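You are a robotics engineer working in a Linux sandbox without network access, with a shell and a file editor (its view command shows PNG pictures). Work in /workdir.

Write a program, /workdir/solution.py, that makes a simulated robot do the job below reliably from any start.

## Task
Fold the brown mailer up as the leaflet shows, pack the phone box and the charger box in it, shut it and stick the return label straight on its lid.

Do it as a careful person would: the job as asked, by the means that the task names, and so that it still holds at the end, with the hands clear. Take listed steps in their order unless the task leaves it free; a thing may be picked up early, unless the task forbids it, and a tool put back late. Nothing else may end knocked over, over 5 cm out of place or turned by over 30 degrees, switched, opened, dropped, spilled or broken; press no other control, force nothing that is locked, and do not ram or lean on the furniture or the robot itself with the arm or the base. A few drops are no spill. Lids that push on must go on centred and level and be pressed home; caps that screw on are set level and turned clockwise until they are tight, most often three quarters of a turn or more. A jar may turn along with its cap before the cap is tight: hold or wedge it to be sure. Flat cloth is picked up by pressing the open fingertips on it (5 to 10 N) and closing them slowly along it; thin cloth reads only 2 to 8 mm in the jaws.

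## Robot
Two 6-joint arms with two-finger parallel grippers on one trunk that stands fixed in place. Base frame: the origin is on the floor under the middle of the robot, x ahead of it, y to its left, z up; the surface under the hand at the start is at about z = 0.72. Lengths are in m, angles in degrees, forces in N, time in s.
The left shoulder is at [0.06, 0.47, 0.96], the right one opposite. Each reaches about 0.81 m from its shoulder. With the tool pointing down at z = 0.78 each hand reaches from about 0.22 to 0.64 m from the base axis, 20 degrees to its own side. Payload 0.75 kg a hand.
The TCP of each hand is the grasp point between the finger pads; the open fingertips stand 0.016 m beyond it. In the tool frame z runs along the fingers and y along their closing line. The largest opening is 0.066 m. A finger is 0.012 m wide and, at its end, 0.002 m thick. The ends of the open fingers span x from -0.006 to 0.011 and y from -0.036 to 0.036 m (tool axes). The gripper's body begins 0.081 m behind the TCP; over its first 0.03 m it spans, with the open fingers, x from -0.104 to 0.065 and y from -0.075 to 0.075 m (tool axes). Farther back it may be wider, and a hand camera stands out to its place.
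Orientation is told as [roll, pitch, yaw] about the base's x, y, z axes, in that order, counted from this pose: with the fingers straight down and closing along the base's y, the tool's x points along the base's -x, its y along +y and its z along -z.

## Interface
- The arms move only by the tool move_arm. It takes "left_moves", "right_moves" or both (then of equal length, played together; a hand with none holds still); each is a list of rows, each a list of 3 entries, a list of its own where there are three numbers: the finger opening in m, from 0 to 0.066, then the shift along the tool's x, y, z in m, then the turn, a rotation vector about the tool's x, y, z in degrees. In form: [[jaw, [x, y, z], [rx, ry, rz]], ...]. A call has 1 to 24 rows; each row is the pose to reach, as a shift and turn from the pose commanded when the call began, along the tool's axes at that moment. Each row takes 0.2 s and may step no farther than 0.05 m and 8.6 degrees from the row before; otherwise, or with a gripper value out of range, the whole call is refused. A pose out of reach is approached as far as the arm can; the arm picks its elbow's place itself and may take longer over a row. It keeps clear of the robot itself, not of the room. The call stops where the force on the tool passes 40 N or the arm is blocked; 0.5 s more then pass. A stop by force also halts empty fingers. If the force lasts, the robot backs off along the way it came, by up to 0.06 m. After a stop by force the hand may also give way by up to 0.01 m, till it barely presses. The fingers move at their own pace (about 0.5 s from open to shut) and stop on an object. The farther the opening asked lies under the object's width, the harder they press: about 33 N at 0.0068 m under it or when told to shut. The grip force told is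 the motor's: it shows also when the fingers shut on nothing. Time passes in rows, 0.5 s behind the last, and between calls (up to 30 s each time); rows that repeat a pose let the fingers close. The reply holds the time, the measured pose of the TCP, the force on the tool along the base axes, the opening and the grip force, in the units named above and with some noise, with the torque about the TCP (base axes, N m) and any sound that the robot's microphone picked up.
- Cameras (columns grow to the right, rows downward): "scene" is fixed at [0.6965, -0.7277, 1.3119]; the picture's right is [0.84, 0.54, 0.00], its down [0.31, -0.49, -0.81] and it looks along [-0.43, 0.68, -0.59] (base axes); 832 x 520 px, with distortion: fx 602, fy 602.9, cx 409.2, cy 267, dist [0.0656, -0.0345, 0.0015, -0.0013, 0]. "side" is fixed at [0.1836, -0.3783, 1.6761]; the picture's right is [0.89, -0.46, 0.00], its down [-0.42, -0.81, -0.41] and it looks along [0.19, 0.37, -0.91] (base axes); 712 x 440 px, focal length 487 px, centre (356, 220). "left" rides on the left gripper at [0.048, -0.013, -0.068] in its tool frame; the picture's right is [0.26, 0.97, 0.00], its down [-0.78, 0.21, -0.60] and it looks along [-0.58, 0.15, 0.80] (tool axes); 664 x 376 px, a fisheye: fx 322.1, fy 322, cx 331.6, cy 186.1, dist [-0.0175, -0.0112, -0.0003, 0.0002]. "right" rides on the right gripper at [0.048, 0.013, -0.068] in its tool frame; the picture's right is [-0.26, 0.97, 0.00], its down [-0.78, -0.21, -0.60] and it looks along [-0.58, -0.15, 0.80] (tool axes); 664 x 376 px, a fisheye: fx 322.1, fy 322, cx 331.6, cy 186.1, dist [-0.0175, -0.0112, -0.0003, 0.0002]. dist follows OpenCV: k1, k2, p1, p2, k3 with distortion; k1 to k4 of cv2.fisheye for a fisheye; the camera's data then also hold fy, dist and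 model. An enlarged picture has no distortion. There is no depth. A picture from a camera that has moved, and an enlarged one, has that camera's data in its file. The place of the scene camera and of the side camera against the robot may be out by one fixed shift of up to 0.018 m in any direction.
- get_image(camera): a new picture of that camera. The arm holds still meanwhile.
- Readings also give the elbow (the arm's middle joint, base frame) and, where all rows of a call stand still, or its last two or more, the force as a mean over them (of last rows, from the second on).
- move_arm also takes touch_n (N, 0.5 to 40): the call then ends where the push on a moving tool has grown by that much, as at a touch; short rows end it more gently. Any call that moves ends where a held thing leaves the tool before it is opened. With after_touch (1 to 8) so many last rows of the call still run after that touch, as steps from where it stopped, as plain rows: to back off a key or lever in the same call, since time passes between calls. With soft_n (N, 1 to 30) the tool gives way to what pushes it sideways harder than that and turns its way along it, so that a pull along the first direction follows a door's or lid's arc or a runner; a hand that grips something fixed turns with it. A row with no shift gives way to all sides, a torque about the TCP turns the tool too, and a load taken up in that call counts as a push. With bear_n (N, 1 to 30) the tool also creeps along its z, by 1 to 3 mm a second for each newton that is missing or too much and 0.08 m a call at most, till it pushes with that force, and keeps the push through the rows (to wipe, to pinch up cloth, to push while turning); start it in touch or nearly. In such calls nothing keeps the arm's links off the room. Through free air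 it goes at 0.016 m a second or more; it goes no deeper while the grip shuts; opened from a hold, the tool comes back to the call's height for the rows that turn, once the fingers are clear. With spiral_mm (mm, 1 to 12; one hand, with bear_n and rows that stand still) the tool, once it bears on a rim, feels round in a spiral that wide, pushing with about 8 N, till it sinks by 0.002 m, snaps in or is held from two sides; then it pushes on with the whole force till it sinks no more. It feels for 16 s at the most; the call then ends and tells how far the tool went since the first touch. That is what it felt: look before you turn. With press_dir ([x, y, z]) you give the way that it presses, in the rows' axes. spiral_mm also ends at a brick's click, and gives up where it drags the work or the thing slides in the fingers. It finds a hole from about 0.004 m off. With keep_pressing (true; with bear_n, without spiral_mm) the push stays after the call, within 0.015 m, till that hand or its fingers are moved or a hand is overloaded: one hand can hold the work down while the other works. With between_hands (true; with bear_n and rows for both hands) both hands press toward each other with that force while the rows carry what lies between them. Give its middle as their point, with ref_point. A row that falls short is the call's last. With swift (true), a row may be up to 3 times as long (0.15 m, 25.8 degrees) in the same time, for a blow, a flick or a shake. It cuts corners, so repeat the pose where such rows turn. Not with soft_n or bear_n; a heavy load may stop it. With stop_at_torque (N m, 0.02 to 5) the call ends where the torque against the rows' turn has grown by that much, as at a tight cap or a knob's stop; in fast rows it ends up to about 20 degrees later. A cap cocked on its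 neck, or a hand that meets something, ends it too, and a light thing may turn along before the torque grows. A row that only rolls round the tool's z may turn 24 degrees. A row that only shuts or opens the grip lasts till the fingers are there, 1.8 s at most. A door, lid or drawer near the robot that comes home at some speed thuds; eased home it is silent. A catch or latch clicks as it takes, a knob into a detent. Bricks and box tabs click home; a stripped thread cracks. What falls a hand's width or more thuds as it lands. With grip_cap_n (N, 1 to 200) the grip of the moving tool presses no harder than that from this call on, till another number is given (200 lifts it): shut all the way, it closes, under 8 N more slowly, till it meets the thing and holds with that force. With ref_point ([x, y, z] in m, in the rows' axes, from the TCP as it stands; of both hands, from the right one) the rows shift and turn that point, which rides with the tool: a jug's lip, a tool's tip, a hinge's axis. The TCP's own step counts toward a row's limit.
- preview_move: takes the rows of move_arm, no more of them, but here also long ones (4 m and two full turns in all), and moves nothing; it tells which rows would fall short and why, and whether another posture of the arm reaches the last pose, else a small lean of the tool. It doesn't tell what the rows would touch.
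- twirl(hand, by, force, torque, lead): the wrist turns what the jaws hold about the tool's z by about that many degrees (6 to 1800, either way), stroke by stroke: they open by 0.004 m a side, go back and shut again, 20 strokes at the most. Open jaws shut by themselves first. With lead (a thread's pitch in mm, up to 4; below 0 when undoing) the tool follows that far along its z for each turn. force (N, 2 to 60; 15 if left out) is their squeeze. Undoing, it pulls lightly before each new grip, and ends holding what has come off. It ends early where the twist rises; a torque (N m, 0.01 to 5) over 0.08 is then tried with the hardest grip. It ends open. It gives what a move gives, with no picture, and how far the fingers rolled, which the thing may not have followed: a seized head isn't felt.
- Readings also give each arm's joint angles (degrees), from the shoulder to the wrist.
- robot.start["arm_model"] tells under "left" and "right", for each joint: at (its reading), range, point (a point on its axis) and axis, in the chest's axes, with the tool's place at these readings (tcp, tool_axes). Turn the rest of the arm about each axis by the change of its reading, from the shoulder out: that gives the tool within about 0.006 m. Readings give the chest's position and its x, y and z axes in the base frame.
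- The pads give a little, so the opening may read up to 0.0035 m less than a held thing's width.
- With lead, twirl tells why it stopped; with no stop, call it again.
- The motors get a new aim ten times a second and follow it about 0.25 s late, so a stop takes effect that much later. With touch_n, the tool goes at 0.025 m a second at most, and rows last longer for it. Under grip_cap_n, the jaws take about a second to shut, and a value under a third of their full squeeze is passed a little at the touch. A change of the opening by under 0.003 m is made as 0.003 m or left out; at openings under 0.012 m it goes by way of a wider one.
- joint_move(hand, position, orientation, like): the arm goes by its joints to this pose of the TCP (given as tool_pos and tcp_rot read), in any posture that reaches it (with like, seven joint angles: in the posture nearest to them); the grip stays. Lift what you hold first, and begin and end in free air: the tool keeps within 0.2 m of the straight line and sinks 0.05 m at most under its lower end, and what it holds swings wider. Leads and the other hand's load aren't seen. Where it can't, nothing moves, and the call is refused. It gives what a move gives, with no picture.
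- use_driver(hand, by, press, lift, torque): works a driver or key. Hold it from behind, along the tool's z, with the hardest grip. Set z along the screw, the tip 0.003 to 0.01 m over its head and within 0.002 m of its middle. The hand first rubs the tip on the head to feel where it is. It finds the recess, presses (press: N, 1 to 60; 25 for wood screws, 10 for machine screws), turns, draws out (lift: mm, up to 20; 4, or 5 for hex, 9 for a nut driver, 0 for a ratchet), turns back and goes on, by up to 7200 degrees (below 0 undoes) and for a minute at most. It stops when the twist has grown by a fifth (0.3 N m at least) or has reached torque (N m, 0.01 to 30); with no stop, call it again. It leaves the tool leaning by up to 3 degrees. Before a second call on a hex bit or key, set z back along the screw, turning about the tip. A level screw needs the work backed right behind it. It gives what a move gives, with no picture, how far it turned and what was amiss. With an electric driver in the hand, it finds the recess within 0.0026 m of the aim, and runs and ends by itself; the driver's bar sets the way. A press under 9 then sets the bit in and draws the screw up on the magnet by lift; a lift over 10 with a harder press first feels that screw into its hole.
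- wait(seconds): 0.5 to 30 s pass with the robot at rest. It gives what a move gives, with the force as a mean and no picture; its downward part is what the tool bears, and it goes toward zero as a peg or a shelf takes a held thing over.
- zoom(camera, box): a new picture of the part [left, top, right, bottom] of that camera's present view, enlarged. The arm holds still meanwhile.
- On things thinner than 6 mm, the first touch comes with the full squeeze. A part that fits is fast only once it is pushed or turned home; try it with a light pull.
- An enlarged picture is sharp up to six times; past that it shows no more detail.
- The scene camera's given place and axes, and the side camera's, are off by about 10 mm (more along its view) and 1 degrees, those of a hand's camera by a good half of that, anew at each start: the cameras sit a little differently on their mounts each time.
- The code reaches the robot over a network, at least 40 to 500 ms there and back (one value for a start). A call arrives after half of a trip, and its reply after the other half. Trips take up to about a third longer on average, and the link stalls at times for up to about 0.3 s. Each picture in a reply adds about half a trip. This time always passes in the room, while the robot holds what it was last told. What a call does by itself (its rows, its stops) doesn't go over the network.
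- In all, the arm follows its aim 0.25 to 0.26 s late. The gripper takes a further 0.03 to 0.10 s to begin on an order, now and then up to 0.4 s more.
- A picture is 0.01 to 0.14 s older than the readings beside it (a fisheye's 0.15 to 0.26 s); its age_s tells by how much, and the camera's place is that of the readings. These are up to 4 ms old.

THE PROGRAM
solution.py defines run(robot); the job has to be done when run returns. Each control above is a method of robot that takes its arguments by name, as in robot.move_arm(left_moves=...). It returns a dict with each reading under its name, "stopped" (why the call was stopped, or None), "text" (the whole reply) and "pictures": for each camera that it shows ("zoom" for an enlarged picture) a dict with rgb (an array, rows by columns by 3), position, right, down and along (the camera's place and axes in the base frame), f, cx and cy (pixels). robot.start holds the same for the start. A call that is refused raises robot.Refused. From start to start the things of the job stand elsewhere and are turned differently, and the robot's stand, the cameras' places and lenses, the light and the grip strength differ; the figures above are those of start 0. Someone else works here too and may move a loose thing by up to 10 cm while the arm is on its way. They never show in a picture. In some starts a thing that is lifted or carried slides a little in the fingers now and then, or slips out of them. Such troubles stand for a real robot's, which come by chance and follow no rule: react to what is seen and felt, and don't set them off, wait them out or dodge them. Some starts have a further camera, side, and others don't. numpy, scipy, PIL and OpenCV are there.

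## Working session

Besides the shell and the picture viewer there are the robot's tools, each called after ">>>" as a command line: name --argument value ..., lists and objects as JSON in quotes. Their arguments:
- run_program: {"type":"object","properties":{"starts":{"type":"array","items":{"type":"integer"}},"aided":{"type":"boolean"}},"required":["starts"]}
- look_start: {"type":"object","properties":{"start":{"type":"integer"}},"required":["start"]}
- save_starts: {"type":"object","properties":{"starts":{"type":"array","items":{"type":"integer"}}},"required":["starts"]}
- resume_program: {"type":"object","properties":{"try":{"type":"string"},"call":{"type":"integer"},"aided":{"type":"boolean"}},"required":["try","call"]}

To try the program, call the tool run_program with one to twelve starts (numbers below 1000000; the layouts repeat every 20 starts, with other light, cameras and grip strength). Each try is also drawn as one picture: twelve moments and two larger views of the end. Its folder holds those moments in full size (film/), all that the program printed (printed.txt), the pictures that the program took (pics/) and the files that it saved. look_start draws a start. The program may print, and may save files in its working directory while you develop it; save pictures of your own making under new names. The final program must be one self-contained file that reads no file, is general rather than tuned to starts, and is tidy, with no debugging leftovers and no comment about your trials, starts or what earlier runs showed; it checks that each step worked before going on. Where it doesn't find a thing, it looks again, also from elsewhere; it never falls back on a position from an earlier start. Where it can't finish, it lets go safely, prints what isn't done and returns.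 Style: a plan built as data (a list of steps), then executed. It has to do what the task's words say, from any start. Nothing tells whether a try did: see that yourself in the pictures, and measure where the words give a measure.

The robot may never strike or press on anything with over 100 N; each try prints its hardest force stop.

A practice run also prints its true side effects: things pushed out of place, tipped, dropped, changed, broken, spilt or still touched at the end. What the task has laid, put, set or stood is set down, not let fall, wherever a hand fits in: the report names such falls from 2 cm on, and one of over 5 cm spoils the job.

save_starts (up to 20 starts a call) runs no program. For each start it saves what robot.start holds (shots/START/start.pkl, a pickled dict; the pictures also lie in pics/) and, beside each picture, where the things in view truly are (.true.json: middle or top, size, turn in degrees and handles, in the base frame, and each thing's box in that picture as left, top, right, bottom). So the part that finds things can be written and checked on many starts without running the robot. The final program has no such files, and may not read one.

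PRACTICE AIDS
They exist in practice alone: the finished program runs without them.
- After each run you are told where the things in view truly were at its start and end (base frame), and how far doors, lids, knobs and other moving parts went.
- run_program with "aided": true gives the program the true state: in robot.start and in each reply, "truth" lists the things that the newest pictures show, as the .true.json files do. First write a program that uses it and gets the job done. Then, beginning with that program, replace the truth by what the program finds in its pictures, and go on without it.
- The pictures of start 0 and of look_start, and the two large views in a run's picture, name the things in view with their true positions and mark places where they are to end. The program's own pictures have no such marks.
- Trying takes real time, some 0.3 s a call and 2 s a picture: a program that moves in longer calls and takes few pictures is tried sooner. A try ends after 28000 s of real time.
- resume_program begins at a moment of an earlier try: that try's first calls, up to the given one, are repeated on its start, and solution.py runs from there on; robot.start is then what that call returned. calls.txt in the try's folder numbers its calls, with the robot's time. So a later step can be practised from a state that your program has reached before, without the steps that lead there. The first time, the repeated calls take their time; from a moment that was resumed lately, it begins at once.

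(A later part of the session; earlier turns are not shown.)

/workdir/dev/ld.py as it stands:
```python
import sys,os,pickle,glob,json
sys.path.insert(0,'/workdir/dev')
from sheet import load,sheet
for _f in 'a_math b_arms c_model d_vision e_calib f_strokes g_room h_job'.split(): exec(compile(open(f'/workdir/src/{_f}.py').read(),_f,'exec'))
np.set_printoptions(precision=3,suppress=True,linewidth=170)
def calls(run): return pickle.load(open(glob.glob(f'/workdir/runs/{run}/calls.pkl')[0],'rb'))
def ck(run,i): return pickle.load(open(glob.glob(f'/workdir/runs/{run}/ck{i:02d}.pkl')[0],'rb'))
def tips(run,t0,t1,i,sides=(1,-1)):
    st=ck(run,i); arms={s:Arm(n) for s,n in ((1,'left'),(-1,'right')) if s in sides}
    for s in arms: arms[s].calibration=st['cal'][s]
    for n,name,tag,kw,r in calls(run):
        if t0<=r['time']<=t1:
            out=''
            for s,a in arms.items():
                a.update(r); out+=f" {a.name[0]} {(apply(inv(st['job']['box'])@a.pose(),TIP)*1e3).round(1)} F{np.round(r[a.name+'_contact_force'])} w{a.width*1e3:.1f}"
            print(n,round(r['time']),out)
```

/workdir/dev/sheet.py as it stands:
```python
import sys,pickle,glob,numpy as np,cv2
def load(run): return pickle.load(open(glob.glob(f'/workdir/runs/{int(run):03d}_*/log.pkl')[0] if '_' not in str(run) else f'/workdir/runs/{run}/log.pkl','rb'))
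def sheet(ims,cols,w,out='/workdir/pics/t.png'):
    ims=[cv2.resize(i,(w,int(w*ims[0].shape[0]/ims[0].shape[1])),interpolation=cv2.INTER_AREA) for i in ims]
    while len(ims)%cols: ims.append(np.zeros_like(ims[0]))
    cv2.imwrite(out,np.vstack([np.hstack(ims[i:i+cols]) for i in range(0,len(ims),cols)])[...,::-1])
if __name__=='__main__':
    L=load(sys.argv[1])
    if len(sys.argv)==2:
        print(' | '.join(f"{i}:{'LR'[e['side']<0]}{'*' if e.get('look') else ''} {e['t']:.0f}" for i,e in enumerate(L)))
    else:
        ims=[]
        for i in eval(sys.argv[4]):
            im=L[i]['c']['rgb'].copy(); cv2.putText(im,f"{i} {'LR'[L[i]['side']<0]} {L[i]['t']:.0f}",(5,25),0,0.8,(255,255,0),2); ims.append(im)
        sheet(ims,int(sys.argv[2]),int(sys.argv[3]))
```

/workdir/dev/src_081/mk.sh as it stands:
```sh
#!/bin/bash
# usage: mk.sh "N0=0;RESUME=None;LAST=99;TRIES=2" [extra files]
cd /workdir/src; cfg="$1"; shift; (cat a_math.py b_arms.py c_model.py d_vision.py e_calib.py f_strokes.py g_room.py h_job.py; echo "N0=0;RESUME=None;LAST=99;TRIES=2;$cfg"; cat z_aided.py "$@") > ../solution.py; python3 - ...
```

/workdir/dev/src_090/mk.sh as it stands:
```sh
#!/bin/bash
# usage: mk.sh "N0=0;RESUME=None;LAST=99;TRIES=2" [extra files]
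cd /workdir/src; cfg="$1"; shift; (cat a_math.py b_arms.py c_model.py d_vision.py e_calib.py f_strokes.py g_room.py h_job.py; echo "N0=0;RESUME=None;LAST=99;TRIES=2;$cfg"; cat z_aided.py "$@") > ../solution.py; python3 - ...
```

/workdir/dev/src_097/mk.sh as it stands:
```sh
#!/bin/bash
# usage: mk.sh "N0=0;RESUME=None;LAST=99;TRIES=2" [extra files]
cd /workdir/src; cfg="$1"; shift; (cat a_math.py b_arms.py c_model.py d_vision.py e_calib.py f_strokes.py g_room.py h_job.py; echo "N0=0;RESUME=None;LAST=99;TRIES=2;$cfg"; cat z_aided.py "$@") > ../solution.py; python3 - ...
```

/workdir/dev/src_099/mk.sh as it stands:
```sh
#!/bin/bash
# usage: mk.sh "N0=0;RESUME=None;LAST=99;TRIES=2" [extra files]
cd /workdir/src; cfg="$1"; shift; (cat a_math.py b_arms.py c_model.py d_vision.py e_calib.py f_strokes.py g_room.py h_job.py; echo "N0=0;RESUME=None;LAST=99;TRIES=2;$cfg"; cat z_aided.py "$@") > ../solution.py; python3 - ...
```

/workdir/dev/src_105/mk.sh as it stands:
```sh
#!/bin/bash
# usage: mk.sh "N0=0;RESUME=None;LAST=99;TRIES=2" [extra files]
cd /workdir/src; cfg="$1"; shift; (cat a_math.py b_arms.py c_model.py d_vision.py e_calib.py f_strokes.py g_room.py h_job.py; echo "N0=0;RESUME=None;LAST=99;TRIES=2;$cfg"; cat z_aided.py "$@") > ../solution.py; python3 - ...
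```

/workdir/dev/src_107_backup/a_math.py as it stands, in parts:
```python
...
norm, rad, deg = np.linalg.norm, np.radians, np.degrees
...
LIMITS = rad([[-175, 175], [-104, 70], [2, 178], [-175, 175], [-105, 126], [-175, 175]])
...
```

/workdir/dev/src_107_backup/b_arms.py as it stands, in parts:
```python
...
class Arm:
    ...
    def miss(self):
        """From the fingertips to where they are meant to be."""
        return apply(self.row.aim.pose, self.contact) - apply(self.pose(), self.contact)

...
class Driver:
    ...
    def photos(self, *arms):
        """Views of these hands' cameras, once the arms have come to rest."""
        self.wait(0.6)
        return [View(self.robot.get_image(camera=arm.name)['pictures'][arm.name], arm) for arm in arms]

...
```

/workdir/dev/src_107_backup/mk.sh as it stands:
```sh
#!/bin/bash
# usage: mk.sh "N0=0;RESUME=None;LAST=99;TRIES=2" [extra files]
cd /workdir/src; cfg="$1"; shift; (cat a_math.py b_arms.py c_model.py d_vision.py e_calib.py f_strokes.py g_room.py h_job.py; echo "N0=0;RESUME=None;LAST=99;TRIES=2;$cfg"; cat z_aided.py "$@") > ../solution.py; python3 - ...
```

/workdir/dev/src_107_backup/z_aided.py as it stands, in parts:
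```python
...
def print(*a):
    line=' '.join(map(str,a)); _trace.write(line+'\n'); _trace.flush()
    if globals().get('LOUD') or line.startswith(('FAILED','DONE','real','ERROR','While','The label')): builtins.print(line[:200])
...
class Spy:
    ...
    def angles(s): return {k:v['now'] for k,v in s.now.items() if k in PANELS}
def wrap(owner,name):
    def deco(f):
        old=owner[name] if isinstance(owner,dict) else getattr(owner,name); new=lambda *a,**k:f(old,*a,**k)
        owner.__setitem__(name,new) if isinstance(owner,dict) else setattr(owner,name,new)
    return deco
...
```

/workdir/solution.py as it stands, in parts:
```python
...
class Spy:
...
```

```bash
cd /workdir; sed -n 140,233p src/f_strokes.py; sed -n '/^def fk/,$p' src/a_math.py | head -120; python3 - <<'E'
exec(open('/workdir/dev/ld.py').read())
print(deg(LIMITS))
for n,name,tag,kw,r in calls('117_start258'):
    if 1310<r['time']<1326 or 1392<r['time']<1398: print(n,name,round(r['time']),r['left_joint angles'],r['right_joint angles'],len(kw.get('left_moves',[])),r['left_tool_pos'])
E
```

```text
    """One fingertip bears on the card while the other takes a flap by its edge and raises it."""
    finger = 1 if spin else -1
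    ways = [Way((u, edge - 62, CARD), lean(0, -a, spin), 61 - 5 * (a / 50) ** 2, finger, push=(0, 0, -9))
            for a in (-2.4, 0, 3, 7, 12, 18, 24, 30, 36) if a <= top]
    end = ways[-1].but(jaw=66)
    return (press(ways[0].but(jaw=66), 9) + move('pinch', *ways)
            + move('go', end.but((0, 0, 12)), step=5, grip_cap_n=200) + leave(end.but((0, 15, 90))))


# The wall's angle, its ear's bend, and how far the hand is turned toward the wall's top.
WALL_KEYS = {'front': ((45, 36, 26), (70, 20, 42), (90, 0, 47), (105, -7, 47), (120, -13, 47),
                       (135, -18, 47), (152, -26, 47), (164, -33, 47)),
             'back': ((45, 26, 24), (70, 12, 30), (90, 0, 30), (105, -5, 30), (120, -12, 30),
                      (135, -19, 30), (152, -28, 30))}


def ear_grip(wall, angle, bend, turn):
    """The grip on a wall's ear."""
    sign = 1 if wall == 'back' else -1
    wrist = np.array([sign * np.sin(rad(turn)), np.cos(rad(turn)), 0])
    p, R = on_panel(wall + '_earL', np.array([sign * 86, 120, -2.4]) - 6 * wrist,
                    **{wall: angle, wall + '_earL': bend})
    return Way(p, R @ tool(wrist, -UP), 3, 1, grip=0, push=(0, 0, min(0, 90 - angle) / 15))


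def take_flat_wall(wall, turn):
    """Slide a finger under a wall's raised ear, grip the ear and start the wall upward."""
    grip = ear_grip(wall, 0, 46, turn)
    out = unit(-grip.R[:, 2] * [1, 1, 0])
    under = [Way(grip.p * [1, 1, 0] + out * d + UP, grip.R, 66, 1) for d in (43, 5)]
    rising = ear_grip(wall, 20, 44 if wall == 'front' else 39, turn + (WALL_KEYS[wall][0][2] - turn) / 3)
    return (skim(*under, wall == 'back') + move('go', grip.but(grip=3), step=5) + move('go', grip, hold=3)
            + move('feel', least=0.5, most=6),
            move('go', rising, *[ear_grip(wall, *key) for key in WALL_KEYS[wall][:2]], step=8, turn=5))


def take_standing_wall(wall, angle, bend):
    """Grip the ear of a wall that is part of the way up."""
    grip = ear_grip(wall, angle, bend, WALL_KEYS[wall][1][2])
    open_ = grip.but(jaw=36, finger=0)
    return (reach(open_.but(back=50), open_, flip=wall == 'back') + move('go', grip, hold=4)
            + move('feel', least=0.5, most=6), [])


def wall_stroke(wall, take, rise):
    """Take a wall by its ear, bend it well past upright and let the crease set."""
    over = [ear_grip(wall, *key) for key in WALL_KEYS[wall][2:]]
    free = over[0].but(jaw=30, finger=0)
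    return held(take + rise + move('go', *over, step=8, turn=5, hold=2) + move('dwell', seconds=30)
                + move('go', *over[-2::-1], step=8, turn=6) + move('go', free, hold=2) + leave(free.but(back=50)),
                HOLD_FLAT[wall], 12)


# The sweeping fingertip (u, v, z), the opening and any extra slant, on the way in and on the way out.
EAR_KEYS = {'back': (((60, 131, 26, 8, 0.07), (41, 127, 29, 22), (28, 116, 33, 38), (22, 100, 37, 47),
                      (23, 86, 33, 47), (30, 74, 26, 35), (40, 66, 22, 24), (47, 65, 21, 16)),
                     ((43, 65, 21, 16), (37, 66, 22, 21), (27, 74, 24, 29), (21, 84, 26, 32), (21, 94, 28, 46))),
            'front': (((62, 131, 22, 8, 0.07), (41, 127, 26, 22), (28, 116, 31, 38), (22, 100, 36, 48),
                       (23, 86, 33, 48), (30, 74, 26, 33), (41, 67, 22, 18), (48, 65, 22, 11)),
                      ((41, 65, 22, 11), (34, 67, 22, 18), (26, 74, 24, 26), (21, 84, 26, 31), (21, 94, 28, 46)))}


def ear_way(wall, u, v, z, jaw, slant=0.):
    """The fingers astride a wall's corner, with the inner one's tip u from the mailer's middle."""
    sign, wrist = (1, (slant - 0.24, 0.8, 0.55)) if wall == 'back' else (-1, (slant, 0.7, 0.7))
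    return Way((sign * u, v, z), tool(wrist, np.array([1., 0, 0])), jaw, -sign)


def ear_stroke(wall, angle, bend):
    """One finger sweeps an ear round and squeezes it to its wall; the other backs the wall."""
    sign = 1 if wall == 'back' else -1
    corner = on_panel(wall + '_earL', (sign * 100, 146.5, 0), **{wall: angle, wall + '_earL': min(bend, 0)})[0]
    first = ear_way(wall, max(abs(corner[0]), 58) + 23, 134, 28, 4, 0.16)
    inward, outward = ([ear_way(wall, *key) for key in keys] for keys in EAR_KEYS[wall])
    return (reach(first.but(back=50), first, flip=True) + move('go', *inward, step=10, hold=2)
            + move('go', *outward, step=12) + leave(outward[-1].but(back=70)))


def upright_stroke(wall):
    """The outer finger pushes a wall that leans outward upright."""
    slant = 0.2 if wall == 'back' else 0
    wide, narrow = (ear_way(wall, 22, 86, 36, jaw, slant) for jaw in (62, 31))
    return (reach(wide.but(back=70), wide.but(back=25), flip=True) + move('go', wide, step=8, hold=1)
            + move('go', narrow, hold=10) + move('go', wide, hold=2) + leave(wide.but(back=70)))


def lift_stroke():
    """Slide a finger under a flat side and raise it."""
    R = lean(8, 45, 180)
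    under = [Way((-28, v, 1), R, 50, -1) for v in (232, 207)]
    lift = [Way((-28, 98 + r * np.cos(rad(a)), r * np.sin(rad(a))), R, 50, -1)
            for a, r in ((15, 105), (35, 103), (55, 102), (75, 100), (95, 97), (108, 93))]
    return (skim(*under, True) + move('go', *lift, step=15, hold=1) + move('go', *lift[-2:2:-1], step=20)
            + leave(lift[3].but(back=50)))
def fk(side, q):
    return links(side, q)[0]


def jacobian(side, q, offset):
    """How a point of the tool moves with each joint."""
    T, points, axes = links(side, q)
    return np.cross(axes, apply(T, offset) - points).T


def gravity(side, q):
    """The torque of the arm's weight on each joint."""
    T, P, A = links(side, q)
    centres = np.array([(P[1] + P[2]) / 2, (P[2] + P[4]) / 2, apply(T, [0, 0, -0.11])])
    mass = np.array([[1, 1, 1]] * 2 + [[0, 1, 1]] + [[0, 0, 1]] * 3) * [0.8, 0.9, 0.9]
    arm = centres[None] - P[:, None]
    return -9.81 * (mass * (arm[..., 1] * A[:, :1] - arm[..., 0] * A[:, 1:2])).sum(1)


def sag(side, q):
    """How far each joint gives way to the arm's weight."""
    return rad([0, 0.14, 0.14, 0, 0.1, 0]) * gravity(side, q)


def postures(side, T):
    """Joint angles for a pose, with the wrist bent the usual way and flipped."""
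    d = T[:3, 3] - T[:3, 2] * WRIST - shoulder(side)
    azimuth, upper = np.arctan2(d[1], d[0]), norm(UPPER_ARM)
    crook = np.arctan2(UPPER_ARM[0], UPPER_ARM[2])
    bend = np.arccos(np.clip((d @ d - upper ** 2 - FOREARM ** 2) / (2 * upper * FOREARM), -1, 1))
    lift = (np.arctan2(np.hypot(d[0], d[1]), d[2]) - crook
            - np.arctan2(FOREARM * np.sin(bend), upper + FOREARM * np.cos(bend)))
    M = (rz(azimuth) @ ry(lift + bend + crook)).T @ T[:3, :3]
    return [np.array([-side * azimuth, lift, bend + crook,
                      -side * np.arctan2(s * M[1, 2], s * M[0, 2]),
                      s * np.arccos(np.clip(M[2, 2], -1, 1)),
                      -side * np.arctan2(s * M[2, 1], -s * M[2, 0])]) for s in (1, -1)]


def ik(side, T, near):
    """The joint angles for a pose that lie nearest to the given ones."""
    both = postures(side, T)
    for q in both:
        q[[3, 5]] += 2 * np.pi * np.round((near - q)[[3, 5]] / (2 * np.pi))
    return min(both, key=lambda q: norm(q - near))


def leeway(q):
    """Degrees left before a joint's limit, the stretched elbow or the straight wrist."""
    gaps = deg(np.minimum(q - LIMITS[:, 0], LIMITS[:, 1] - q)) + [0, 0, 0, 7, 0, 5]
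    return min(gaps.min(), deg(q[2]) - 22, deg(abs(q[4])) - 5)


[[-175.  175.]
 [-104.   70.]
 [   2.  178.]
 [-175.  175.]
 [-105.  126.]
 [-175.  175.]]
753 move_arm 1311 [40.9, 41.1, 0.0, 63.5, -6.0, 69.3, 37.8] [48.6, 56.2, 0.0, 34.0, -6.0, 88.4, 63.8] 19 [0.4912, 0.1218, 0.8738]
754 move_arm 1314 [56.9, 29.6, 0.0, 116.3, -102.5, 35.3, 141.6] [68.9, 47.2, 0.0, 78.5, -64.3, 62.9, 120.5] 14 [0.4165, 0.1292, 0.822]
755 move_arm 1316 [56.6, 29.6, 0.0, 117.0, -104.0, 34.9, 140.2] [68.9, 47.2, 0.0, 78.6, -64.4, 62.9, 120.8] 3 [0.4158, 0.1323, 0.8194]
756 move_arm 1317 [58.8, 25.7, 0.0, 120.0, -100.1, 36.0, 138.1] [68.9, 47.2, 0.0, 78.6, -64.4, 62.9, 120.8] 3 [0.3978, 0.1356, 0.8353]
757 move_arm 1318 [56.1, 15.4, 0.0, 123.5, -93.7, 33.6, 127.2] [68.9, 47.3, 0.0, 78.6, -64.4, 63.0, 120.8] 3 [0.4023, 0.1587, 0.8872]
758 move_arm 1320 [41.6, 10.6, 0.0, 122.2, -59.0, 2.6, 58.5] [68.9, 47.3, 0.0, 78.6, -64.4, 63.0, 120.8] 21 [0.4218, 0.1592, 0.9011]
759 move_arm 1321 [41.4, 10.6, 0.0, 122.1, -55.9, 2.5, 55.3] [68.9, 47.3, 0.0, 78.6, -64.4, 63.0, 120.8] 16 [0.4229, 0.1594, 0.902]
760 move_arm 1323 [41.2, 10.5, 0.0, 121.9, -54.4, 2.0, 53.2] [68.9, 47.3, 0.0, 78.7, -64.4, 63.0, 120.8] 16 [0.424, 0.1585, 0.904]
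761 move_arm 1324 [41.2, 10.5, 0.0, 121.9, -54.4, 2.0, 53.2] [68.9, 47.3, 0.0, 78.7, -64.4, 63.0, 120.8] 16 [0.4242, 0.1584, 0.9042]
762 move_arm 1324 [41.2, 10.5, 0.0, 121.9, -54.4, 2.0, 53.2] [68.9, 47.3, 0.0, 78.7, -64.4, 63.0, 120.8] 16 [0.4243, 0.1584, 0.9044]
763 move_arm 1325 [41.2, 10.5, 0.0, 121.9, -54.4, 2.0, 53.2] [68.9, 47.3, 0.0, 78.7, -64.4, 63.0, 120.8] 16 [0.4244, 0.1584, 0.9045]
811 move_arm 1393 [55.7, 16.0, 0.0, 122.7, -94.9, 33.2, 127.5] [68.7, 47.5, 0.0, 78.0, -63.8, 63.8, 121.0] 3 [0.4065, 0.1553, 0.8875]
812 move_arm 1395 [42.6, 11.1, 0.0, 122.6, -81.4, 3.7, 83.9] [68.8, 47.5, 0.0, 78.0, -63.9, 63.8, 121.0] 22 [0.4187, 0.157, 0.8965]
813 move_arm 1396 [42.2, 11.0, 0.0, 122.5, -75.8, 3.0, 76.8] [68.8, 47.5, 0.0, 78.0, -63.9, 63.8, 121.0] 18 [0.4194, 0.1578, 0.8972]
814 move_arm 1397 [42.2, 11.0, 0.0, 122.5, -74.0, 2.9, 74.9] [68.8, 47.5, 0.0, 78.0, -64.0, 63.8, 121.0] 17 [0.4194, 0.1574, 0.8976]
815 move_arm 1398 [42.2, 11.0, 0.0, 122.5, -74.0, 2.9, 74.9] [68.8, 47.5, 0.0, 78.0, -64.0, 63.8, 121.0] 17 [0.4196, 0.1576, 0.8979]
```

```bash
cd /workdir; for r in 117_start227 117_start225 105_start111; do echo $r; sed -n '/^2 /,/^5 /p' runs/$r/trace.txt | cut -c1-170; done; python3 - <<'E'
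exec(open('/workdir/dev/ld.py').read())
for run in sorted(os.listdir('/workdir/runs')):
    if not run.startswith(('117','105','108')): continue
    L=load(run); out=[]; last=None
    for e in L:
        if not e.get('look'): continue
        t=e['truth']; 
        s=(e['tag'][:14],*(f"{t[k]['now']:.0f}" if k in e['now'] else '-' for k in('front','back')),f"{e['angles']['front']:.0f}",f"{e['angles']['back']:.0f}")
        if e['side']==-1 and e['tag'].startswith(('raise the b','fold the r','fold the l','lift the l','roll the l')): out.append(f"{s[0].split()[0][0]}{s[0].split()[-1][0]}:{s[3]}/{s[4]}"+(f"({s[1]},{s[2]})" if s[1:3]!=('-','-') else ''))
    print(run[4:],' '.join(out[:14]))
E
```

```text
117_start227
2 raise the front wall @66
  plan 29 opt0 [0.335 0.04 ] 0 tow=0 gap 22 margin 7 lee 15 things 4
  145s #21  | moved [  0 -10] 4 
  plan 14 opt1 [0.335 0.031] 4 tow=None gap 19 margin 9 lee 16 things 4
  170s #23 front_earR=14 | moved [1 2] -1 
  271s #25 front=87 front_earL=-8 front_earR=0 | moved [-2  1] -1 
3 raise the back wall @148
  plan 21 opt0 [0.334 0.034] 2 tow=None gap 12 margin 11 lee 10 things 4
  304s #27 back_earL=16 | moved [ 3 -6] 1 
   ! 336 row 5 (left hand): the held thing left the tool
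  405s #29 back=85 back_earL=0 | moved [-5  2] 1 
4 loosen the left side @204
  plan 28 opt0 [0.355 0.03 ] -4 tow=0 gap 22 margin 42 lee 24 things 4
  436s #31 back=81 | moved [-4 -1] 0 
  plan 2 opt0 [0.351 0.03 ] -4 tow=None gap 22 margin 38 lee 24 things 4
  461s #33 innerL=11 | moved [ 3 -2] 1 
5 loosen the right side @240
117_start225
2 raise the front wall @69
  plan 33 opt0 [0.325 0.02 ] -16 tow=0 gap 22 margin 10 lee 13 things 4
    seen charger [0.409 0.299] -75.0
  141s #22  | moved [9 1] 2 
  plan 6 opt0 [0.334 0.018] -14 tow=None gap 24 margin 6 lee 13 things 4
  167s #24 front_earL=13 | moved [3 0] 1 
  260s #26 front=87 front_earL=0 front_earR=-13 | moved [-1  0] -1 
3 raise the back wall @148
  plan 52 opt0 [0.32 0.  ] 4 tow=0 gap 19 margin 5 lee 4 things 4
  289s #28  | moved [-3  0] -1 
  plan 46 opt0 [ 0.318 -0.   ] 3 tow=None gap 12 margin 4 lee 4 things 4
  312s #30 back_earL=16 | moved [ 0 -3] 1 
  405s #32 back=86 back_earL=-1 back_earR=-10 | moved [-5  3] 1 
4 loosen the left side @211
  plan 29 opt0 [0.345 0.03 ] 4 tow=1 gap 22 margin 11 lee 23 things 4
  433s #34 back=81 | moved [-6  0] 1 
  plan 14 opt0 [0.339 0.03 ] 5 tow=None gap 29 margin 2 lee 19 things 4
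  456s #36 innerL=13 | moved [ 3 -3] 1 
5 loosen the right side @245
105_start111
2 raise the front wall @77
  plan 29 opt0 [0.335 0.04 ] 0 tow=4 gap 33 margin 7 lee 10 things 4
  163s #24  | moved [1 6] -4 
  plan 3 opt0 [0.336 0.046] -4 tow=None gap 28 margin 8 lee 20 things 4
  188s #26 front_earL=15 | moved [1 1] 1 
  288s #28 front=88 front_earL=0 front_earR=-14 | moved [ 0 -1] 0 
3 raise the back wall @156
  plan 28 opt0 [0.325 0.03 ] 4 tow=0 gap 23 margin 10 lee 11 things 4
  319s #30  | moved [-1 -2] 0 
  plan 8 opt1 [0.324 0.028] 4 tow=None gap 28 margin 9 lee 10 things 4
  346s #32 back_earL=15 | moved [ 2 -3] 1 
  447s #34 back=86 back_earL=-1 back_earR=-9 | moved [-3  3] 1 
4 loosen the left side @226
  plan 26 opt0 [0.35 0.04] 0 tow=0 gap 48 margin 32 lee 25 things 4
  478s #36  | moved [-1  1] -1 
  plan 0 opt0 [0.349 0.041] -1 tow=None gap 44 margin 32 lee 25 things 4
  502s #38 innerL=8 | moved [ 1 -2] 0 
5 loosen the right side @260
start111 rb:88/0 rb:88/0 rb:88/86 fr:88/82 fr:88/86 fr:88/82 fr:87/82 fl:88/86 fl:88/86 ll:88/86 rl:90/88 rl:90/88
start112 rb:89/0 rb:89/0 rb:89/86 fr:89/81 fr:89/85 fr:89/84 fl:89/82 fl:89/86 fl:88/85 ll:88/85 rl:88/89 rl:88/89
start113 rb:88/0 rb:88/0 rb:88/88 fr:89/84 fr:89/83 fr:89/87 fr:86/86 fl:89/83 fl:89/87 fl:88/87 ll:88/87 rl:90/88 rl:90/88
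start114 rb:86/0 rb:86/0 rb:86/84 fr:87/77 fr:87/83 fr:87/83 fl:86/80 fl:86/84 fl:86/84 ll:87/83 ll:86/83 rl:89/88 rl:90/88
start115 rb:87/0 rb:87/0 rb:88/86 fr:88/80 fr:88/86 fr:88/84 fr:88/84 fl:88/86 fl:87/86 ll:88/86 rl:90/88 rl:90/88
start116 rb:88/0 rb:88/87 fr:88/84 fr:88/86 fr:87/86 fl:88/86 fl:88/86 ll:88/86 rl:89/88 rl:90/88
start117 rb:87/0 rb:87/0 rb:87/0 rb:90/81 fr:88/79 fr:88/85 fr:88/84 fl:87/82 fl:88/85 fl:88/83 fl:87/83 ll:87/84 ll:87/82 rl:87/89
start118 rb:88/0 rb:88/0 rb:88/0 rb:88/0 rb:88/0 rb:89/86 fr:89/81 fr:88/86 fr:87/86 fl:89/83 fl:88/86 fl:88/85 ll:88/85 rl:89/88
start121 rb:87/0 rb:87/0 rb:87/0 rb:87/85 fr:88/80 fr:88/84 fr:85/84 fl:87/82 fl:87/85 fl:87/85 ll:87/85 rl:87/89 rl:87/89
start128 rb:87/0 rb:88/0 rb:88/0 rb:87/86 fr:88/82 fr:88/86 fr:87/85 fl:88/83 fl:88/86 fl:88/85 ll:88/85 rl:88/88 rl:89/88
start218 rb:87/0 rb:87/0 rb:87/0 rb:87/85 fr:88/78 fr:87/84 fr:86/84 fl:89/80 fl:89/84 fl:87/84 ll:86/83 ll:86/81 rl:83/85 rl:88/89
start220 rb:88/0 rb:88/0 rb:88/87 fr:88/81 fr:88/86 fr:86/86 fl:89/83 fl:89/87 fl:88/86 ll:88/86 ll:86/86 rl:89/88 rl:89/88
start221 rb:88/0 rb:88/0 rb:88/0 rb:88/86 fr:88/81 fr:89/86 fr:85/86 fl:85/74 fl:86/74 ll:86/86 ll:87/85 rl:87/89 rl:88/89
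start222 rb:89/0 rb:89/0 rb:89/86 fr:88/82 fr:89/86 fr:88/84 fr:88/83 fl:89/81 fl:89/86 fl:89/84 fl:88/84 ll:88/83 ll:88/82 rl:87/89
start223 rb:89/0 rb:89/0 rb:89/86 fr:89/81 fr:89/86 fr:89/84 fl:89/82 fl:89/86 fl:88/86 ll:88/86 rl:89/88 rl:89/88
start224 rb:89/0 rb:89/0 rb:89/86 fr:88/82 fr:90/86 fr:87/85 fl:89/83 fl:89/86 fl:89/85 ll:89/85 rl:87/89 rl:88/89
start225 rb:87/0 rb:87/0 rb:87/86 fr:87/81 fr:87/86 fr:85/86 fl:87/84 fl:88/86 fl:85/86 ll:85/86 rl:89/88 rl:89/88
start226 rb:88/0 rb:88/87 fr:88/83 fr:89/82 fr:88/81 fr:88/81 fr:89/87 fr:89/83 fr:88/83 fl:89/82 fl:89/85 fl:89/85 ll:89/85 rl:88/89
start227 rb:87/0 rb:86/85 fr:87/79 fr:87/84 fr:87/80 fr:87/80 fr:87/78 fr:84/65 fl:84/85 fl:86/84 ll:86/83 ll:86/79 rl:86/83 rl:86/83
start228 rb:88/0 rb:89/0 rb:88/0 rb:89/86 fr:89/81 fr:88/86 fr:86/86 fl:86/86 fl:89/84 ll:89/85 ll:89/85 rl:88/88 rl:88/88
start229 rb:89/0 rb:88/0 rb:88/87 fr:88/81 fr:89/86 fr:85/85 fl:89/82 fl:89/86 fl:88/86 ll:88/86 rl:87/89 rl:88/89
start238 rb:88/0 rb:88/0 rb:88/0 rb:88/0 rb:88/0 rb:88/0 rb:88/86 fr:88/81 fr:89/86 fr:88/86 fl:89/84 fl:90/86 fl:86/86 ll:86/84
start258 rb:89/0 rb:89/0 rb:88/0 rb:88/0 rb:89/86 fr:88/81 fr:89/86 fr:87/85 fl:89/83 fl:89/87 fl:87/86 ll:86/86 rl:89/88 rl:89/88
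```

```bash
cd /workdir/src; ./mk.sh "RESUME=[('117_start227',9)];LAST=9;TRIES=1;TRACE=lambda s,arms,ways,o:3 if arms[0].side>0 and ways[0].p[0]==-28 and ways[0].p[2]<90 and ways[0].p[1]<170 else 0"; cat >> ../solution.py <<'E'
_a=Spy.angles
E
python3 - <<'E'
exec(open('/workdir/dev/ld.py').read())
for r,i in [('117_start227',9),('117_start227',3),('117_start227',6),('108_start218',3),('117_start258',14)]:
    st=ck(r,i); print(r,i,st['t'],st['n'])
E
```

```text
117_start227 9 929.3 505
117_start227 3 271.4 148
117_start227 6 486.4 255
108_start218 3 244.8 146
117_start258 14 1281.4 737
```

>>> resume_program --try "117_start227" --call 505 --aided true

```text
start 227: the program ran to its end; ended at 1116 s after 166 calls; force stops 0; side effects: none; picture: runs/118_start227/film.png
truly, at the start (base frame, m): brown mailer middle [0.357, 0.071, 0.721], turned -106.0 degrees; phone box middle [0.569, 0.298, 0.729], turned 69.0 degrees; brown mailer inside top [0.361, 0.07, 0.723], turned -106.0 degrees; charger box middle [0.314, 0.309, 0.729], turned -54.0 degrees; return label middle [0.478, -0.252, 0.795], turned -70.0 degrees; brown mailer left inner wall middle [0.412, 0.257, 0.721], turned to 0.0 degrees (shut 90.0, open 0.0); brown mailer right outer wall middle [0.321, -0.051, 0.721], turned to -0.0 degrees (shut 90.0, open 0.0); brown mailer right wall top middle [0.312, -0.083, 0.721], turned to 0.0 degrees (shut 90.0, open 0.0); brown mailer right back ear middle [0.405, -0.067, 0.721], turned to 0.0 degrees (shut 90.0, open 0.0); brown mailer left wall top middle [0.403, 0.226, 0.721], turned to 0.0 degrees (shut 90.0, open 0.0); brown mailer right inner wall middle [0.303, -0.114, 0.721], turned to 0.0 degrees (shut 90.0, open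 0.0); brown mailer right front ear middle [0.242, -0.02, 0.721], turned to -0.0 degrees (shut 90.0, open 0.0); brown mailer back wall middle [0.44, 0.047, 0.721], turned to -0.0 degrees (shut 90.0, open 0.0); brown mailer left outer wall middle [0.394, 0.194, 0.721], turned to -0.0 degrees (shut 90.0, open 0.0); brown mailer front wall middle [0.275, 0.096, 0.721], turned to 0.0 degrees (shut 90.0, open 0.0); brown mailer right lid wing middle [0.491, -0.081, 0.721], turned to 0.0 degrees (shut 90.0, open 0.0)
truly, at the end (base frame, m): brown mailer middle [0.364, -0.036, 0.721], turned -111.0 degrees; phone box middle [0.569, 0.298, 0.729], turned 69.0 degrees; brown mailer inside top [0.368, -0.037, 0.723], turned -111.0 degrees; charger box middle [0.314, 0.309, 0.729], turned -54.0 degrees; return label middle [0.478, -0.252, 0.795], turned -70.0 degrees; brown mailer right lid wing middle [0.392, -0.163, 0.835], turned to 0.8 degrees (shut 90.0, open 0.0); brown mailer left wall top middle [0.413, 0.09, 0.771], turned to 39.9 degrees (shut 90.0, open 0.0); brown mailer right inner wall middle [0.295, -0.216, 0.728], turned to 11.2 degrees (shut 90.0, open 0.0); brown mailer left inner wall middle [0.403, 0.064, 0.783], turned to 70.7 degrees (shut 90.0, open 0.0); brown mailer left lid wing middle [0.471, 0.039, 0.835], turned to 0.1 degrees (shut 90.0, open 0.0); blue battery cover middle [0.325, -0.36, 0.724], turned -90.0 degrees; brown mailer right wall top middle [0.306, -0.186, 0.722], turned to -0.3 degrees (shut 90.0, open 0.0); brown mailer left outer wall middle [0.406, 0.073, 0.745], turned to 51.3 degrees (shut 90.0, open 0.0); brown mailer right back ear middle [0.363, -0.139, 0.753], turned to 86.5 degrees (shut 90.0, open 0.0); silver charging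 socket middle [0.405, -0.355, 0.722], turned -90.0 degrees; brown mailer left front ear middle [0.366, 0.065, 0.752], turned to 89.0 degrees (shut 90.0, open 0.0)
truly, parts that move: brown mailer left inner wall turns from 90 (shut) to 0 (open) degrees: 0 at the start, 0 to 118.4 on the way, 70.7 at the end; brown mailer right outer wall turns from 90 (shut) to 0 (open) degrees: -0 at the start, -3.1 to 1.3 on the way, 0.6 at the end; brown mailer right wall top turns from 90 (shut) to 0 (open) degrees: 0 at the start, -0.3 to 8.4 on the way, -0.3 at the end; brown mailer right back ear turns from 90 (shut) to 0 (open) degrees: 0 at the start, -14.6 to 167.5 on the way, 86.5 at the end; brown mailer left wall top turns from 90 (shut) to 0 (open) degrees: 0 at the start, 0 to 70.3 on the way, 39.9 at the end; brown mailer right inner wall turns from 90 (shut) to 0 (open) degrees: 0 at the start, -0.1 to 31.8 on the way, 11.2 at the end; brown mailer right front ear turns from 90 (shut) to 0 (open) degrees: -0 at the start, -15.3 to 167 on the way, 85.4 at the end; brown mailer back wall turns from 90 (shut) to 0 (open) degrees: -0 at the start, -0.5 to 92.4 on the way, 82.3 at the end
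While trying to roll the left side over: the inner wall has not stayed down
FAILED roll the left side over
real 161
```

```bash
cd /workdir; for r in $(ls runs | tail -1); do echo $r; cat runs/$r/trace.txt | cut -c1-160 | sed -n 3,40p; done
```

```text
118_start227
#1 [-28 168  74] l d[ 0  2 -1] F[-4  1  2] w16.0/0 
#3 [-28 142  82] l d[ 1  1 -1] F[ 0  1 -3] w16.0/0 outerL=58.1 back_earL=79.8
#5 [-28 118  85] l d[ 2  2 -1] F[-5  3  2] w23.8/0 outerL=72.6 back_earL=84.4
#7 [-28 100  85] l d[ 1 -2  0] F[-5  2  1] w35.4/0 outerL=87.6 back_earL=88.8
#9 [-28  88  81] l d[ 1 -4  0] F[-4  4  4] w44.2/0 topL=13.5 innerL=27.7 front_earL=100.3 outerL=91.2 back_earL=94.0
#11 [-28  81  72] l d[ 1 -5  0] F[-2  2  5] w41.7/2 topL=42.2 front_earL=93.2 innerL=31.6
#13 [-28  81  63] l d[ 1 -1 -2] F[-1  1 10] w33.7/2 topL=66.8 front_earL=89.0 innerL=41.3 outerL=85.7 back_earL=91.0
#15 [-28  80  61] l d[ 0  0 -2] F[-3  0  3] w30.9/1 topL=69.2 innerL=45.2 back_earL=88.4
#17 [-28  71  59] l d[2 2 0] F[-5  3  2] w38.5/0 innerL=40.9 outerL=88.0 back_earL=90.6
#19 [-28  68  53] l d[ 1  3 -1] F[-5  2  5] w41.9/1 innerL=51.8
#21 [-28  67  45] l d[ 1  3 -3] F[-4  2  5] w38.0/1 innerL=68.4 back_earL=88.9
#23 [-28  67  34] l d[-1  3 -5] F[-5  2  3] w31.9/1 innerL=84.3 topL=66.2
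#25 [-28  71  23] l d[0 2 0] F[-6  2  3] w29.1/0 innerL=93.0 back=80.4
#27 [-28  80  21] l d[2 3 4] F[-7  1  1] w26.7/1 innerL=105.4 topL=64.1
#29 [-28  90  23] l d[2 0 2] F[ 8 -3 -4] w8.2/26 innerL=117.2 outerL=90.3 topL=62.5
#31 [-28  90  18] l d[3 0 1] F[-1  0 16] w8.6/12 innerL=115.0 topL=64.8 back=82.1
#33 [-28  90  18] l d[3 0 1] F[-3  4  7] w8.6/11 
#35 [-28  90  18] l d[ 2 -2  0] F[-2  1  2] w14.0/1 innerL=111.7 topL=62.3
#37 [-28  90  29] l d[-1 -2 -3] F[ 4 -3  0] w14.2/2 topL=59.7
#39 [-28  90  29] l d[ 0  0 -3] F[ 3 -1  0] w8.3/19 innerL=118.4 topL=61.3
#41 [-28  90  18] l d[ 1  0 -2] F[-4  0 21] w8.6/16 innerL=113.5 topL=66.4
#43 [-28  90  18] l d[ 1  0 -2] F[2 0 6] w8.6/15 
#45 [-28  90  18] l d[ 1 -2 -2] F[-2  1  0] w13.7/1 topL=62.6
#47 [-28  90  29] l d[ 0 -3 -3] F[ 6 -3 -5] w14.0/1 topL=58.9
#49 [-28  90  29] l d[ 0  0 -2] F[ 6 -3  0] w8.2/26 innerL=118.2 topL=61.5
#51 [-28  90  18] l d[ 1 -1  6] F[-9  3 34] w8.3/26 innerL=112.7 topL=67.3
#53 [-28  90  18] l d[ 1 -1  6] F[-6  4 13] w8.3/26 
#55 [-28  90  18] l d[ 1 -3  0] F[-2  0  2] w14.8/1 innerL=115.6 topL=64.2
#57 [-28  90  29] l d[-1 -2 -3] F[-1  0  0] w14.3/1 innerL=112.5 topL=59.7
#59 [-28  90  29] l d[-1  0 -2] F[ 2 -1  1] w8.2/26 innerL=118.2 topL=61.4
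#61 [-28  90  18] l d[ 0 -1  5] F[-8  4 32] w8.3/26 innerL=113.0 topL=66.9
#63 [-28  90  18] l d[ 0 -1  5] F[-6  5 12] w8.3/26 
#65 [-28  90  18] l d[ 2 -2  1] F[2 0 2] w12.5/2 topL=62.6
#67 [-28  78  19] l d[-3 -3 -2] F[ 6 -5 -3] w35.7/0 innerL=106.5 topL=56.9
  1106s #68 back=83 outerL=53 topL=24 innerL=84 | moved [1 3] -1  topL!40 innerL!71
While trying to roll the left side over: the inner wall has not stayed down
    at [('roll_side', 1998)] call 663 t 1106 #70
  1115s #72  | moved [0 0] 0  topL!40 innerL!71
```

```bash
cd /workdir; cat > dev/x_dwell.py <<'E'

@wrap(Driver,'do_dwell')
def _(old,self,arms,f,seconds):
    s=self.robot
    for k in range(REP if seconds==30 else 1):
        old(self,arms,f,seconds)
    if seconds==30:
        s.now={}; self.photos(*self.arms.values()); s.get_image(camera='scene'); print('    dwell',{k:round(v) for k,v in s.angles().items() if k[:4] in('back','fron','lid')},(arms[0].miss()*1e3).round(1))
@wrap(Job,'look')
def _(old,self,**ex):
    r=old(self,**ex); s=self.robot; s.get_image(camera='scene'); print('      true',{k:round(v,1) for k,v in s.angles().items() if k in('back','front')},'est',round(self.angles['back'],1)); return r
E
cd src; ./mk.sh "RESUME=[('117_start227',3),('108_start218',3)];LAST=5;TRIES=1;REP=1" ../dev/x_dwell.py
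```

```text
(no output)
```

>>> resume_program --try "117_start227" --call 148 --aided true

```text
start 227: the program ran to its end; ended at 496 s after 121 calls; force stops 0; side effects: none; picture: runs/119_start227/film.png
truly, at the start (base frame, m): brown mailer middle [0.357, 0.071, 0.721], turned -106.0 degrees; phone box middle [0.569, 0.298, 0.729], turned 69.0 degrees; brown mailer inside top [0.361, 0.07, 0.723], turned -106.0 degrees; charger box middle [0.314, 0.309, 0.729], turned -54.0 degrees; return label middle [0.478, -0.252, 0.795], turned -70.0 degrees; brown mailer left inner wall middle [0.412, 0.257, 0.721], turned to 0.0 degrees (shut 90.0, open 0.0); brown mailer right outer wall middle [0.321, -0.051, 0.721], turned to -0.0 degrees (shut 90.0, open 0.0); brown mailer right wall top middle [0.312, -0.083, 0.721], turned to 0.0 degrees (shut 90.0, open 0.0); brown mailer right back ear middle [0.405, -0.067, 0.721], turned to 0.0 degrees (shut 90.0, open 0.0); brown mailer left wall top middle [0.403, 0.226, 0.721], turned to 0.0 degrees (shut 90.0, open 0.0); brown mailer right inner wall middle [0.303, -0.114, 0.721], turned to 0.0 degrees (shut 90.0, open 0.0); brown mailer right front ear middle [0.242, -0.02, 0.721], turned to -0.0 degrees (shut 90.0, open 0.0); brown mailer back wall middle [0.44, 0.047, 0.721], turned to -0.0 degrees (shut 90.0, open 0.0); brown mailer left outer wall middle [0.394, 0.194, 0.721], turned to -0.0 degrees (shut 90.0, open 0.0); brown mailer front wall middle [0.275, 0.096, 0.721], turned to 0.0 degrees (shut 90.0, open 0.0); brown mailer right lid wing middle [0.491, -0.081, 0.721], turned to 0.0 degrees (shut 90.0, open 0.0)
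truly, at the end (base frame, m): brown mailer middle [0.355, 0.029, 0.721], turned -94.0 degrees; phone box middle [0.569, 0.298, 0.729], turned 69.0 degrees; brown mailer inside top [0.359, 0.028, 0.723], turned -94.0 degrees; charger box middle [0.314, 0.309, 0.729], turned -54.0 degrees; return label middle [0.478, -0.252, 0.795], turned -70.0 degrees; brown mailer left lid wing middle [0.437, 0.132, 0.835], turned to 0.1 degrees (shut 90.0, open 0.0); brown mailer right lid wing middle [0.423, -0.085, 0.835], turned to 1.3 degrees (shut 90.0, open 0.0); brown mailer left inner wall middle [0.366, 0.221, 0.728], turned to 12.3 degrees (shut 90.0, open 0.0); brown mailer right inner wall middle [0.343, -0.164, 0.727], turned to 11.3 degrees (shut 90.0, open 0.0); brown mailer left wall top middle [0.364, 0.189, 0.722], turned to 0.3 degrees (shut 90.0, open 0.0); brown mailer right wall top middle [0.345, -0.132, 0.722], turned to -0.3 degrees (shut 90.0, open 0.0); brown mailer left front ear middle [0.299, 0.152, 0.749], turned to -9.6 degrees (shut 90.0, open 0.0); brown mailer right front ear middle [0.289, -0.087, 0.75], turned to 0.2 degrees (shut 90.0, open 0.0); brown mailer left back ear middle [0.424, 0.144, 0.749], turned to -2.8 degrees (shut 90.0, open 0.0); brown mailer right back ear middle [0.409, -0.095, 0.749], turned to -1.1 degrees (shut 90.0, open 0.0); brown mailer left outer wall middle [0.362, 0.156, 0.721], turned to -0.0 degrees (shut 90.0, open 0.0)
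truly, parts that move: brown mailer left inner wall turns from 90 (shut) to 0 (open) degrees: 0 at the start, 0 to 33.9 on the way, 12.3 at the end; brown mailer right outer wall turns from 90 (shut) to 0 (open) degrees: -0 at the start, -2.7 to 0.9 on the way, 0 at the end; brown mailer right wall top turns from 90 (shut) to 0 (open) degrees: 0 at the start, -0.3 to 8.4 on the way, -0.3 at the end; brown mailer right back ear turns from 90 (shut) to 0 (open) degrees: 0 at the start, -14.5 to 1.1 on the way, -1.1 at the end; brown mailer left wall top turns from 90 (shut) to 0 (open) degrees: 0 at the start, 0 to 5 on the way, 0.3 at the end; brown mailer right inner wall turns from 90 (shut) to 0 (open) degrees: 0 at the start, 0 to 32.1 on the way, 11.3 at the end; brown mailer right front ear turns from 90 (shut) to 0 (open) degrees: -0 at the start, -15.3 to 40.5 on the way, 0.2 at the end; brown mailer back wall turns from 90 (shut) to 0 (open) degrees: -0 at the start, -0.6 to 89.5 on the way, 80.4 at the end
DONE @ 269
real 127
```

```bash
cd /workdir; for r in $(ls runs | tail -1); do echo $r; grep -v plan runs/$r/trace.txt | cut -c1-160 ; done; cd src; ./mk.sh "RESUME=[('117_start227',3),('108_start218',3)];LAST=5;TRIES=1;REP=4" ../dev/x_dwell.py
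```

```text
119_start227
3 raise the back wall @149
  303s #0 back_earL=16 | moved [ 2 -3] 1 
      true {} est 0.0
    dwell {'back_earL': -27, 'front_earL': -10, 'back_earR': -14, 'front_earR': 0} [9.  4.7 0.6]
  410s #4 back=85 back_earL=-1 | moved [-6  4] 2 
      true {} est 85.0
4 loosen the left side @213
  440s #6 back=81 | moved [-5  1] 0 
      true {} est 81.0
  469s #8 innerL=12 | moved [ 3 -2] 1 
      true {} est 81.0
5 loosen the right side @253
  493s #10 innerR=13 | moved [1 1] 0 
      true {} est 81.0
DONE @ 269
settles [2.3 1.9 0.7]
real 127
```

>>> resume_program --try "117_start227" --call 148 --aided true

```text
start 227: the program ran to its end; ended at 580 s after 117 calls; force stops 0; side effects: none; picture: runs/120_start227/film.png
truly, at the start (base frame, m): brown mailer middle [0.357, 0.071, 0.721], turned -106.0 degrees; phone box middle [0.569, 0.298, 0.729], turned 69.0 degrees; brown mailer inside top [0.361, 0.07, 0.723], turned -106.0 degrees; charger box middle [0.314, 0.309, 0.729], turned -54.0 degrees; return label middle [0.478, -0.252, 0.795], turned -70.0 degrees; brown mailer left inner wall middle [0.412, 0.257, 0.721], turned to 0.0 degrees (shut 90.0, open 0.0); brown mailer right outer wall middle [0.321, -0.051, 0.721], turned to -0.0 degrees (shut 90.0, open 0.0); brown mailer right wall top middle [0.312, -0.083, 0.721], turned to 0.0 degrees (shut 90.0, open 0.0); brown mailer right back ear middle [0.405, -0.067, 0.721], turned to 0.0 degrees (shut 90.0, open 0.0); brown mailer left wall top middle [0.403, 0.226, 0.721], turned to 0.0 degrees (shut 90.0, open 0.0); brown mailer right inner wall middle [0.303, -0.114, 0.721], turned to 0.0 degrees (shut 90.0, open 0.0); brown mailer right front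 ear middle [0.242, -0.02, 0.721], turned to -0.0 degrees (shut 90.0, open 0.0); brown mailer back wall middle [0.44, 0.047, 0.721], turned to -0.0 degrees (shut 90.0, open 0.0); brown mailer left outer wall middle [0.394, 0.194, 0.721], turned to -0.0 degrees (shut 90.0, open 0.0); brown mailer front wall middle [0.275, 0.096, 0.721], turned to 0.0 degrees (shut 90.0, open 0.0); brown mailer right lid wing middle [0.491, -0.081, 0.721], turned to 0.0 degrees (shut 90.0, open 0.0)
truly, at the end (base frame, m): brown mailer middle [0.357, 0.03, 0.721], turned -93.0 degrees; phone box middle [0.569, 0.298, 0.729], turned 69.0 degrees; brown mailer inside top [0.361, 0.03, 0.723], turned -93.0 degrees; charger box middle [0.314, 0.309, 0.729], turned -54.0 degrees; return label middle [0.478, -0.252, 0.795], turned -70.0 degrees; brown mailer left lid wing middle [0.438, 0.134, 0.835], turned to 0.1 degrees (shut 90.0, open 0.0); brown mailer right lid wing middle [0.425, -0.083, 0.835], turned to 0.8 degrees (shut 90.0, open 0.0); brown mailer left inner wall middle [0.369, 0.222, 0.727], turned to 10.8 degrees (shut 90.0, open 0.0); brown mailer right inner wall middle [0.345, -0.162, 0.727], turned to 10.8 degrees (shut 90.0, open 0.0); brown mailer left wall top middle [0.367, 0.191, 0.722], turned to -0.2 degrees (shut 90.0, open 0.0); brown mailer right wall top middle [0.347, -0.13, 0.722], turned to -0.3 degrees (shut 90.0, open 0.0); brown mailer left front ear middle [0.302, 0.153, 0.749], turned to -9.5 degrees (shut 90.0, open 0.0); brown mailer left back ear middle [0.426, 0.146, 0.749], turned to -3.1 degrees (shut 90.0, open 0.0); brown mailer right front ear middle [0.291, -0.086, 0.75], turned to 0.2 degrees (shut 90.0, open 0.0); brown mailer right back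 ear middle [0.414, -0.093, 0.749], turned to -8.6 degrees (shut 90.0, open 0.0); brown mailer left outer wall middle [0.365, 0.158, 0.722], turned to 0.0 degrees (shut 90.0, open 0.0)
truly, parts that move: brown mailer left inner wall turns from 90 (shut) to 0 (open) degrees: 0 at the start, 0 to 31.8 on the way, 10.8 at the end; brown mailer right outer wall turns from 90 (shut) to 0 (open) degrees: -0 at the start, -2.7 to 1 on the way, 0 at the end; brown mailer right wall top turns from 90 (shut) to 0 (open) degrees: 0 at the start, -0.3 to 8.3 on the way, -0.3 at the end; brown mailer right back ear turns from 90 (shut) to 0 (open) degrees: 0 at the start, -20.2 to 1.2 on the way, -8.6 at the end; brown mailer left wall top turns from 90 (shut) to 0 (open) degrees: 0 at the start, -0.2 to 7.9 on the way, -0.2 at the end; brown mailer right inner wall turns from 90 (shut) to 0 (open) degrees: 0 at the start, 0 to 31.6 on the way, 10.8 at the end; brown mailer right front ear turns from 90 (shut) to 0 (open) degrees: -0 at the start, -0 to 0.2 on the way, 0.2 at the end; brown mailer back wall turns from 90 (shut) to 0 (open) degrees: -0 at the start, -0.4 to 89.6 on the way, 80.7 at the end
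DONE @ 265
real 188
```

```bash
cd /workdir; for r in $(ls runs | tail -1); do echo $r; grep -v plan runs/$r/trace.txt | cut -c1-160 ; done
```

```text
120_start227
3 raise the back wall @149
  303s #0 back_earL=14 | moved [ 4 -4] 1 
      true {} est 0.0
   ! 335 row 5 (left hand): the held thing left the tool
    dwell {'back_earL': -28, 'front_earL': -10, 'back_earR': -20, 'front_earR': 0} [7.4 4.9 0.6]
  499s #4 back=86 back_earL=-1 back_earR=-8 | moved [-5  3] 1 
      true {} est 86.0
4 loosen the left side @212
  528s #6 back=82 | moved [-2  1] 0 
      true {} est 82.0
  552s #8 innerL=11 | moved [ 2 -2] 1 
      true {} est 82.0
5 loosen the right side @249
  577s #10 innerR=13 | moved [2 2] -1 
      true {} est 82.0
DONE @ 265
settles [1.3 1.4 0.7]
real 188
```

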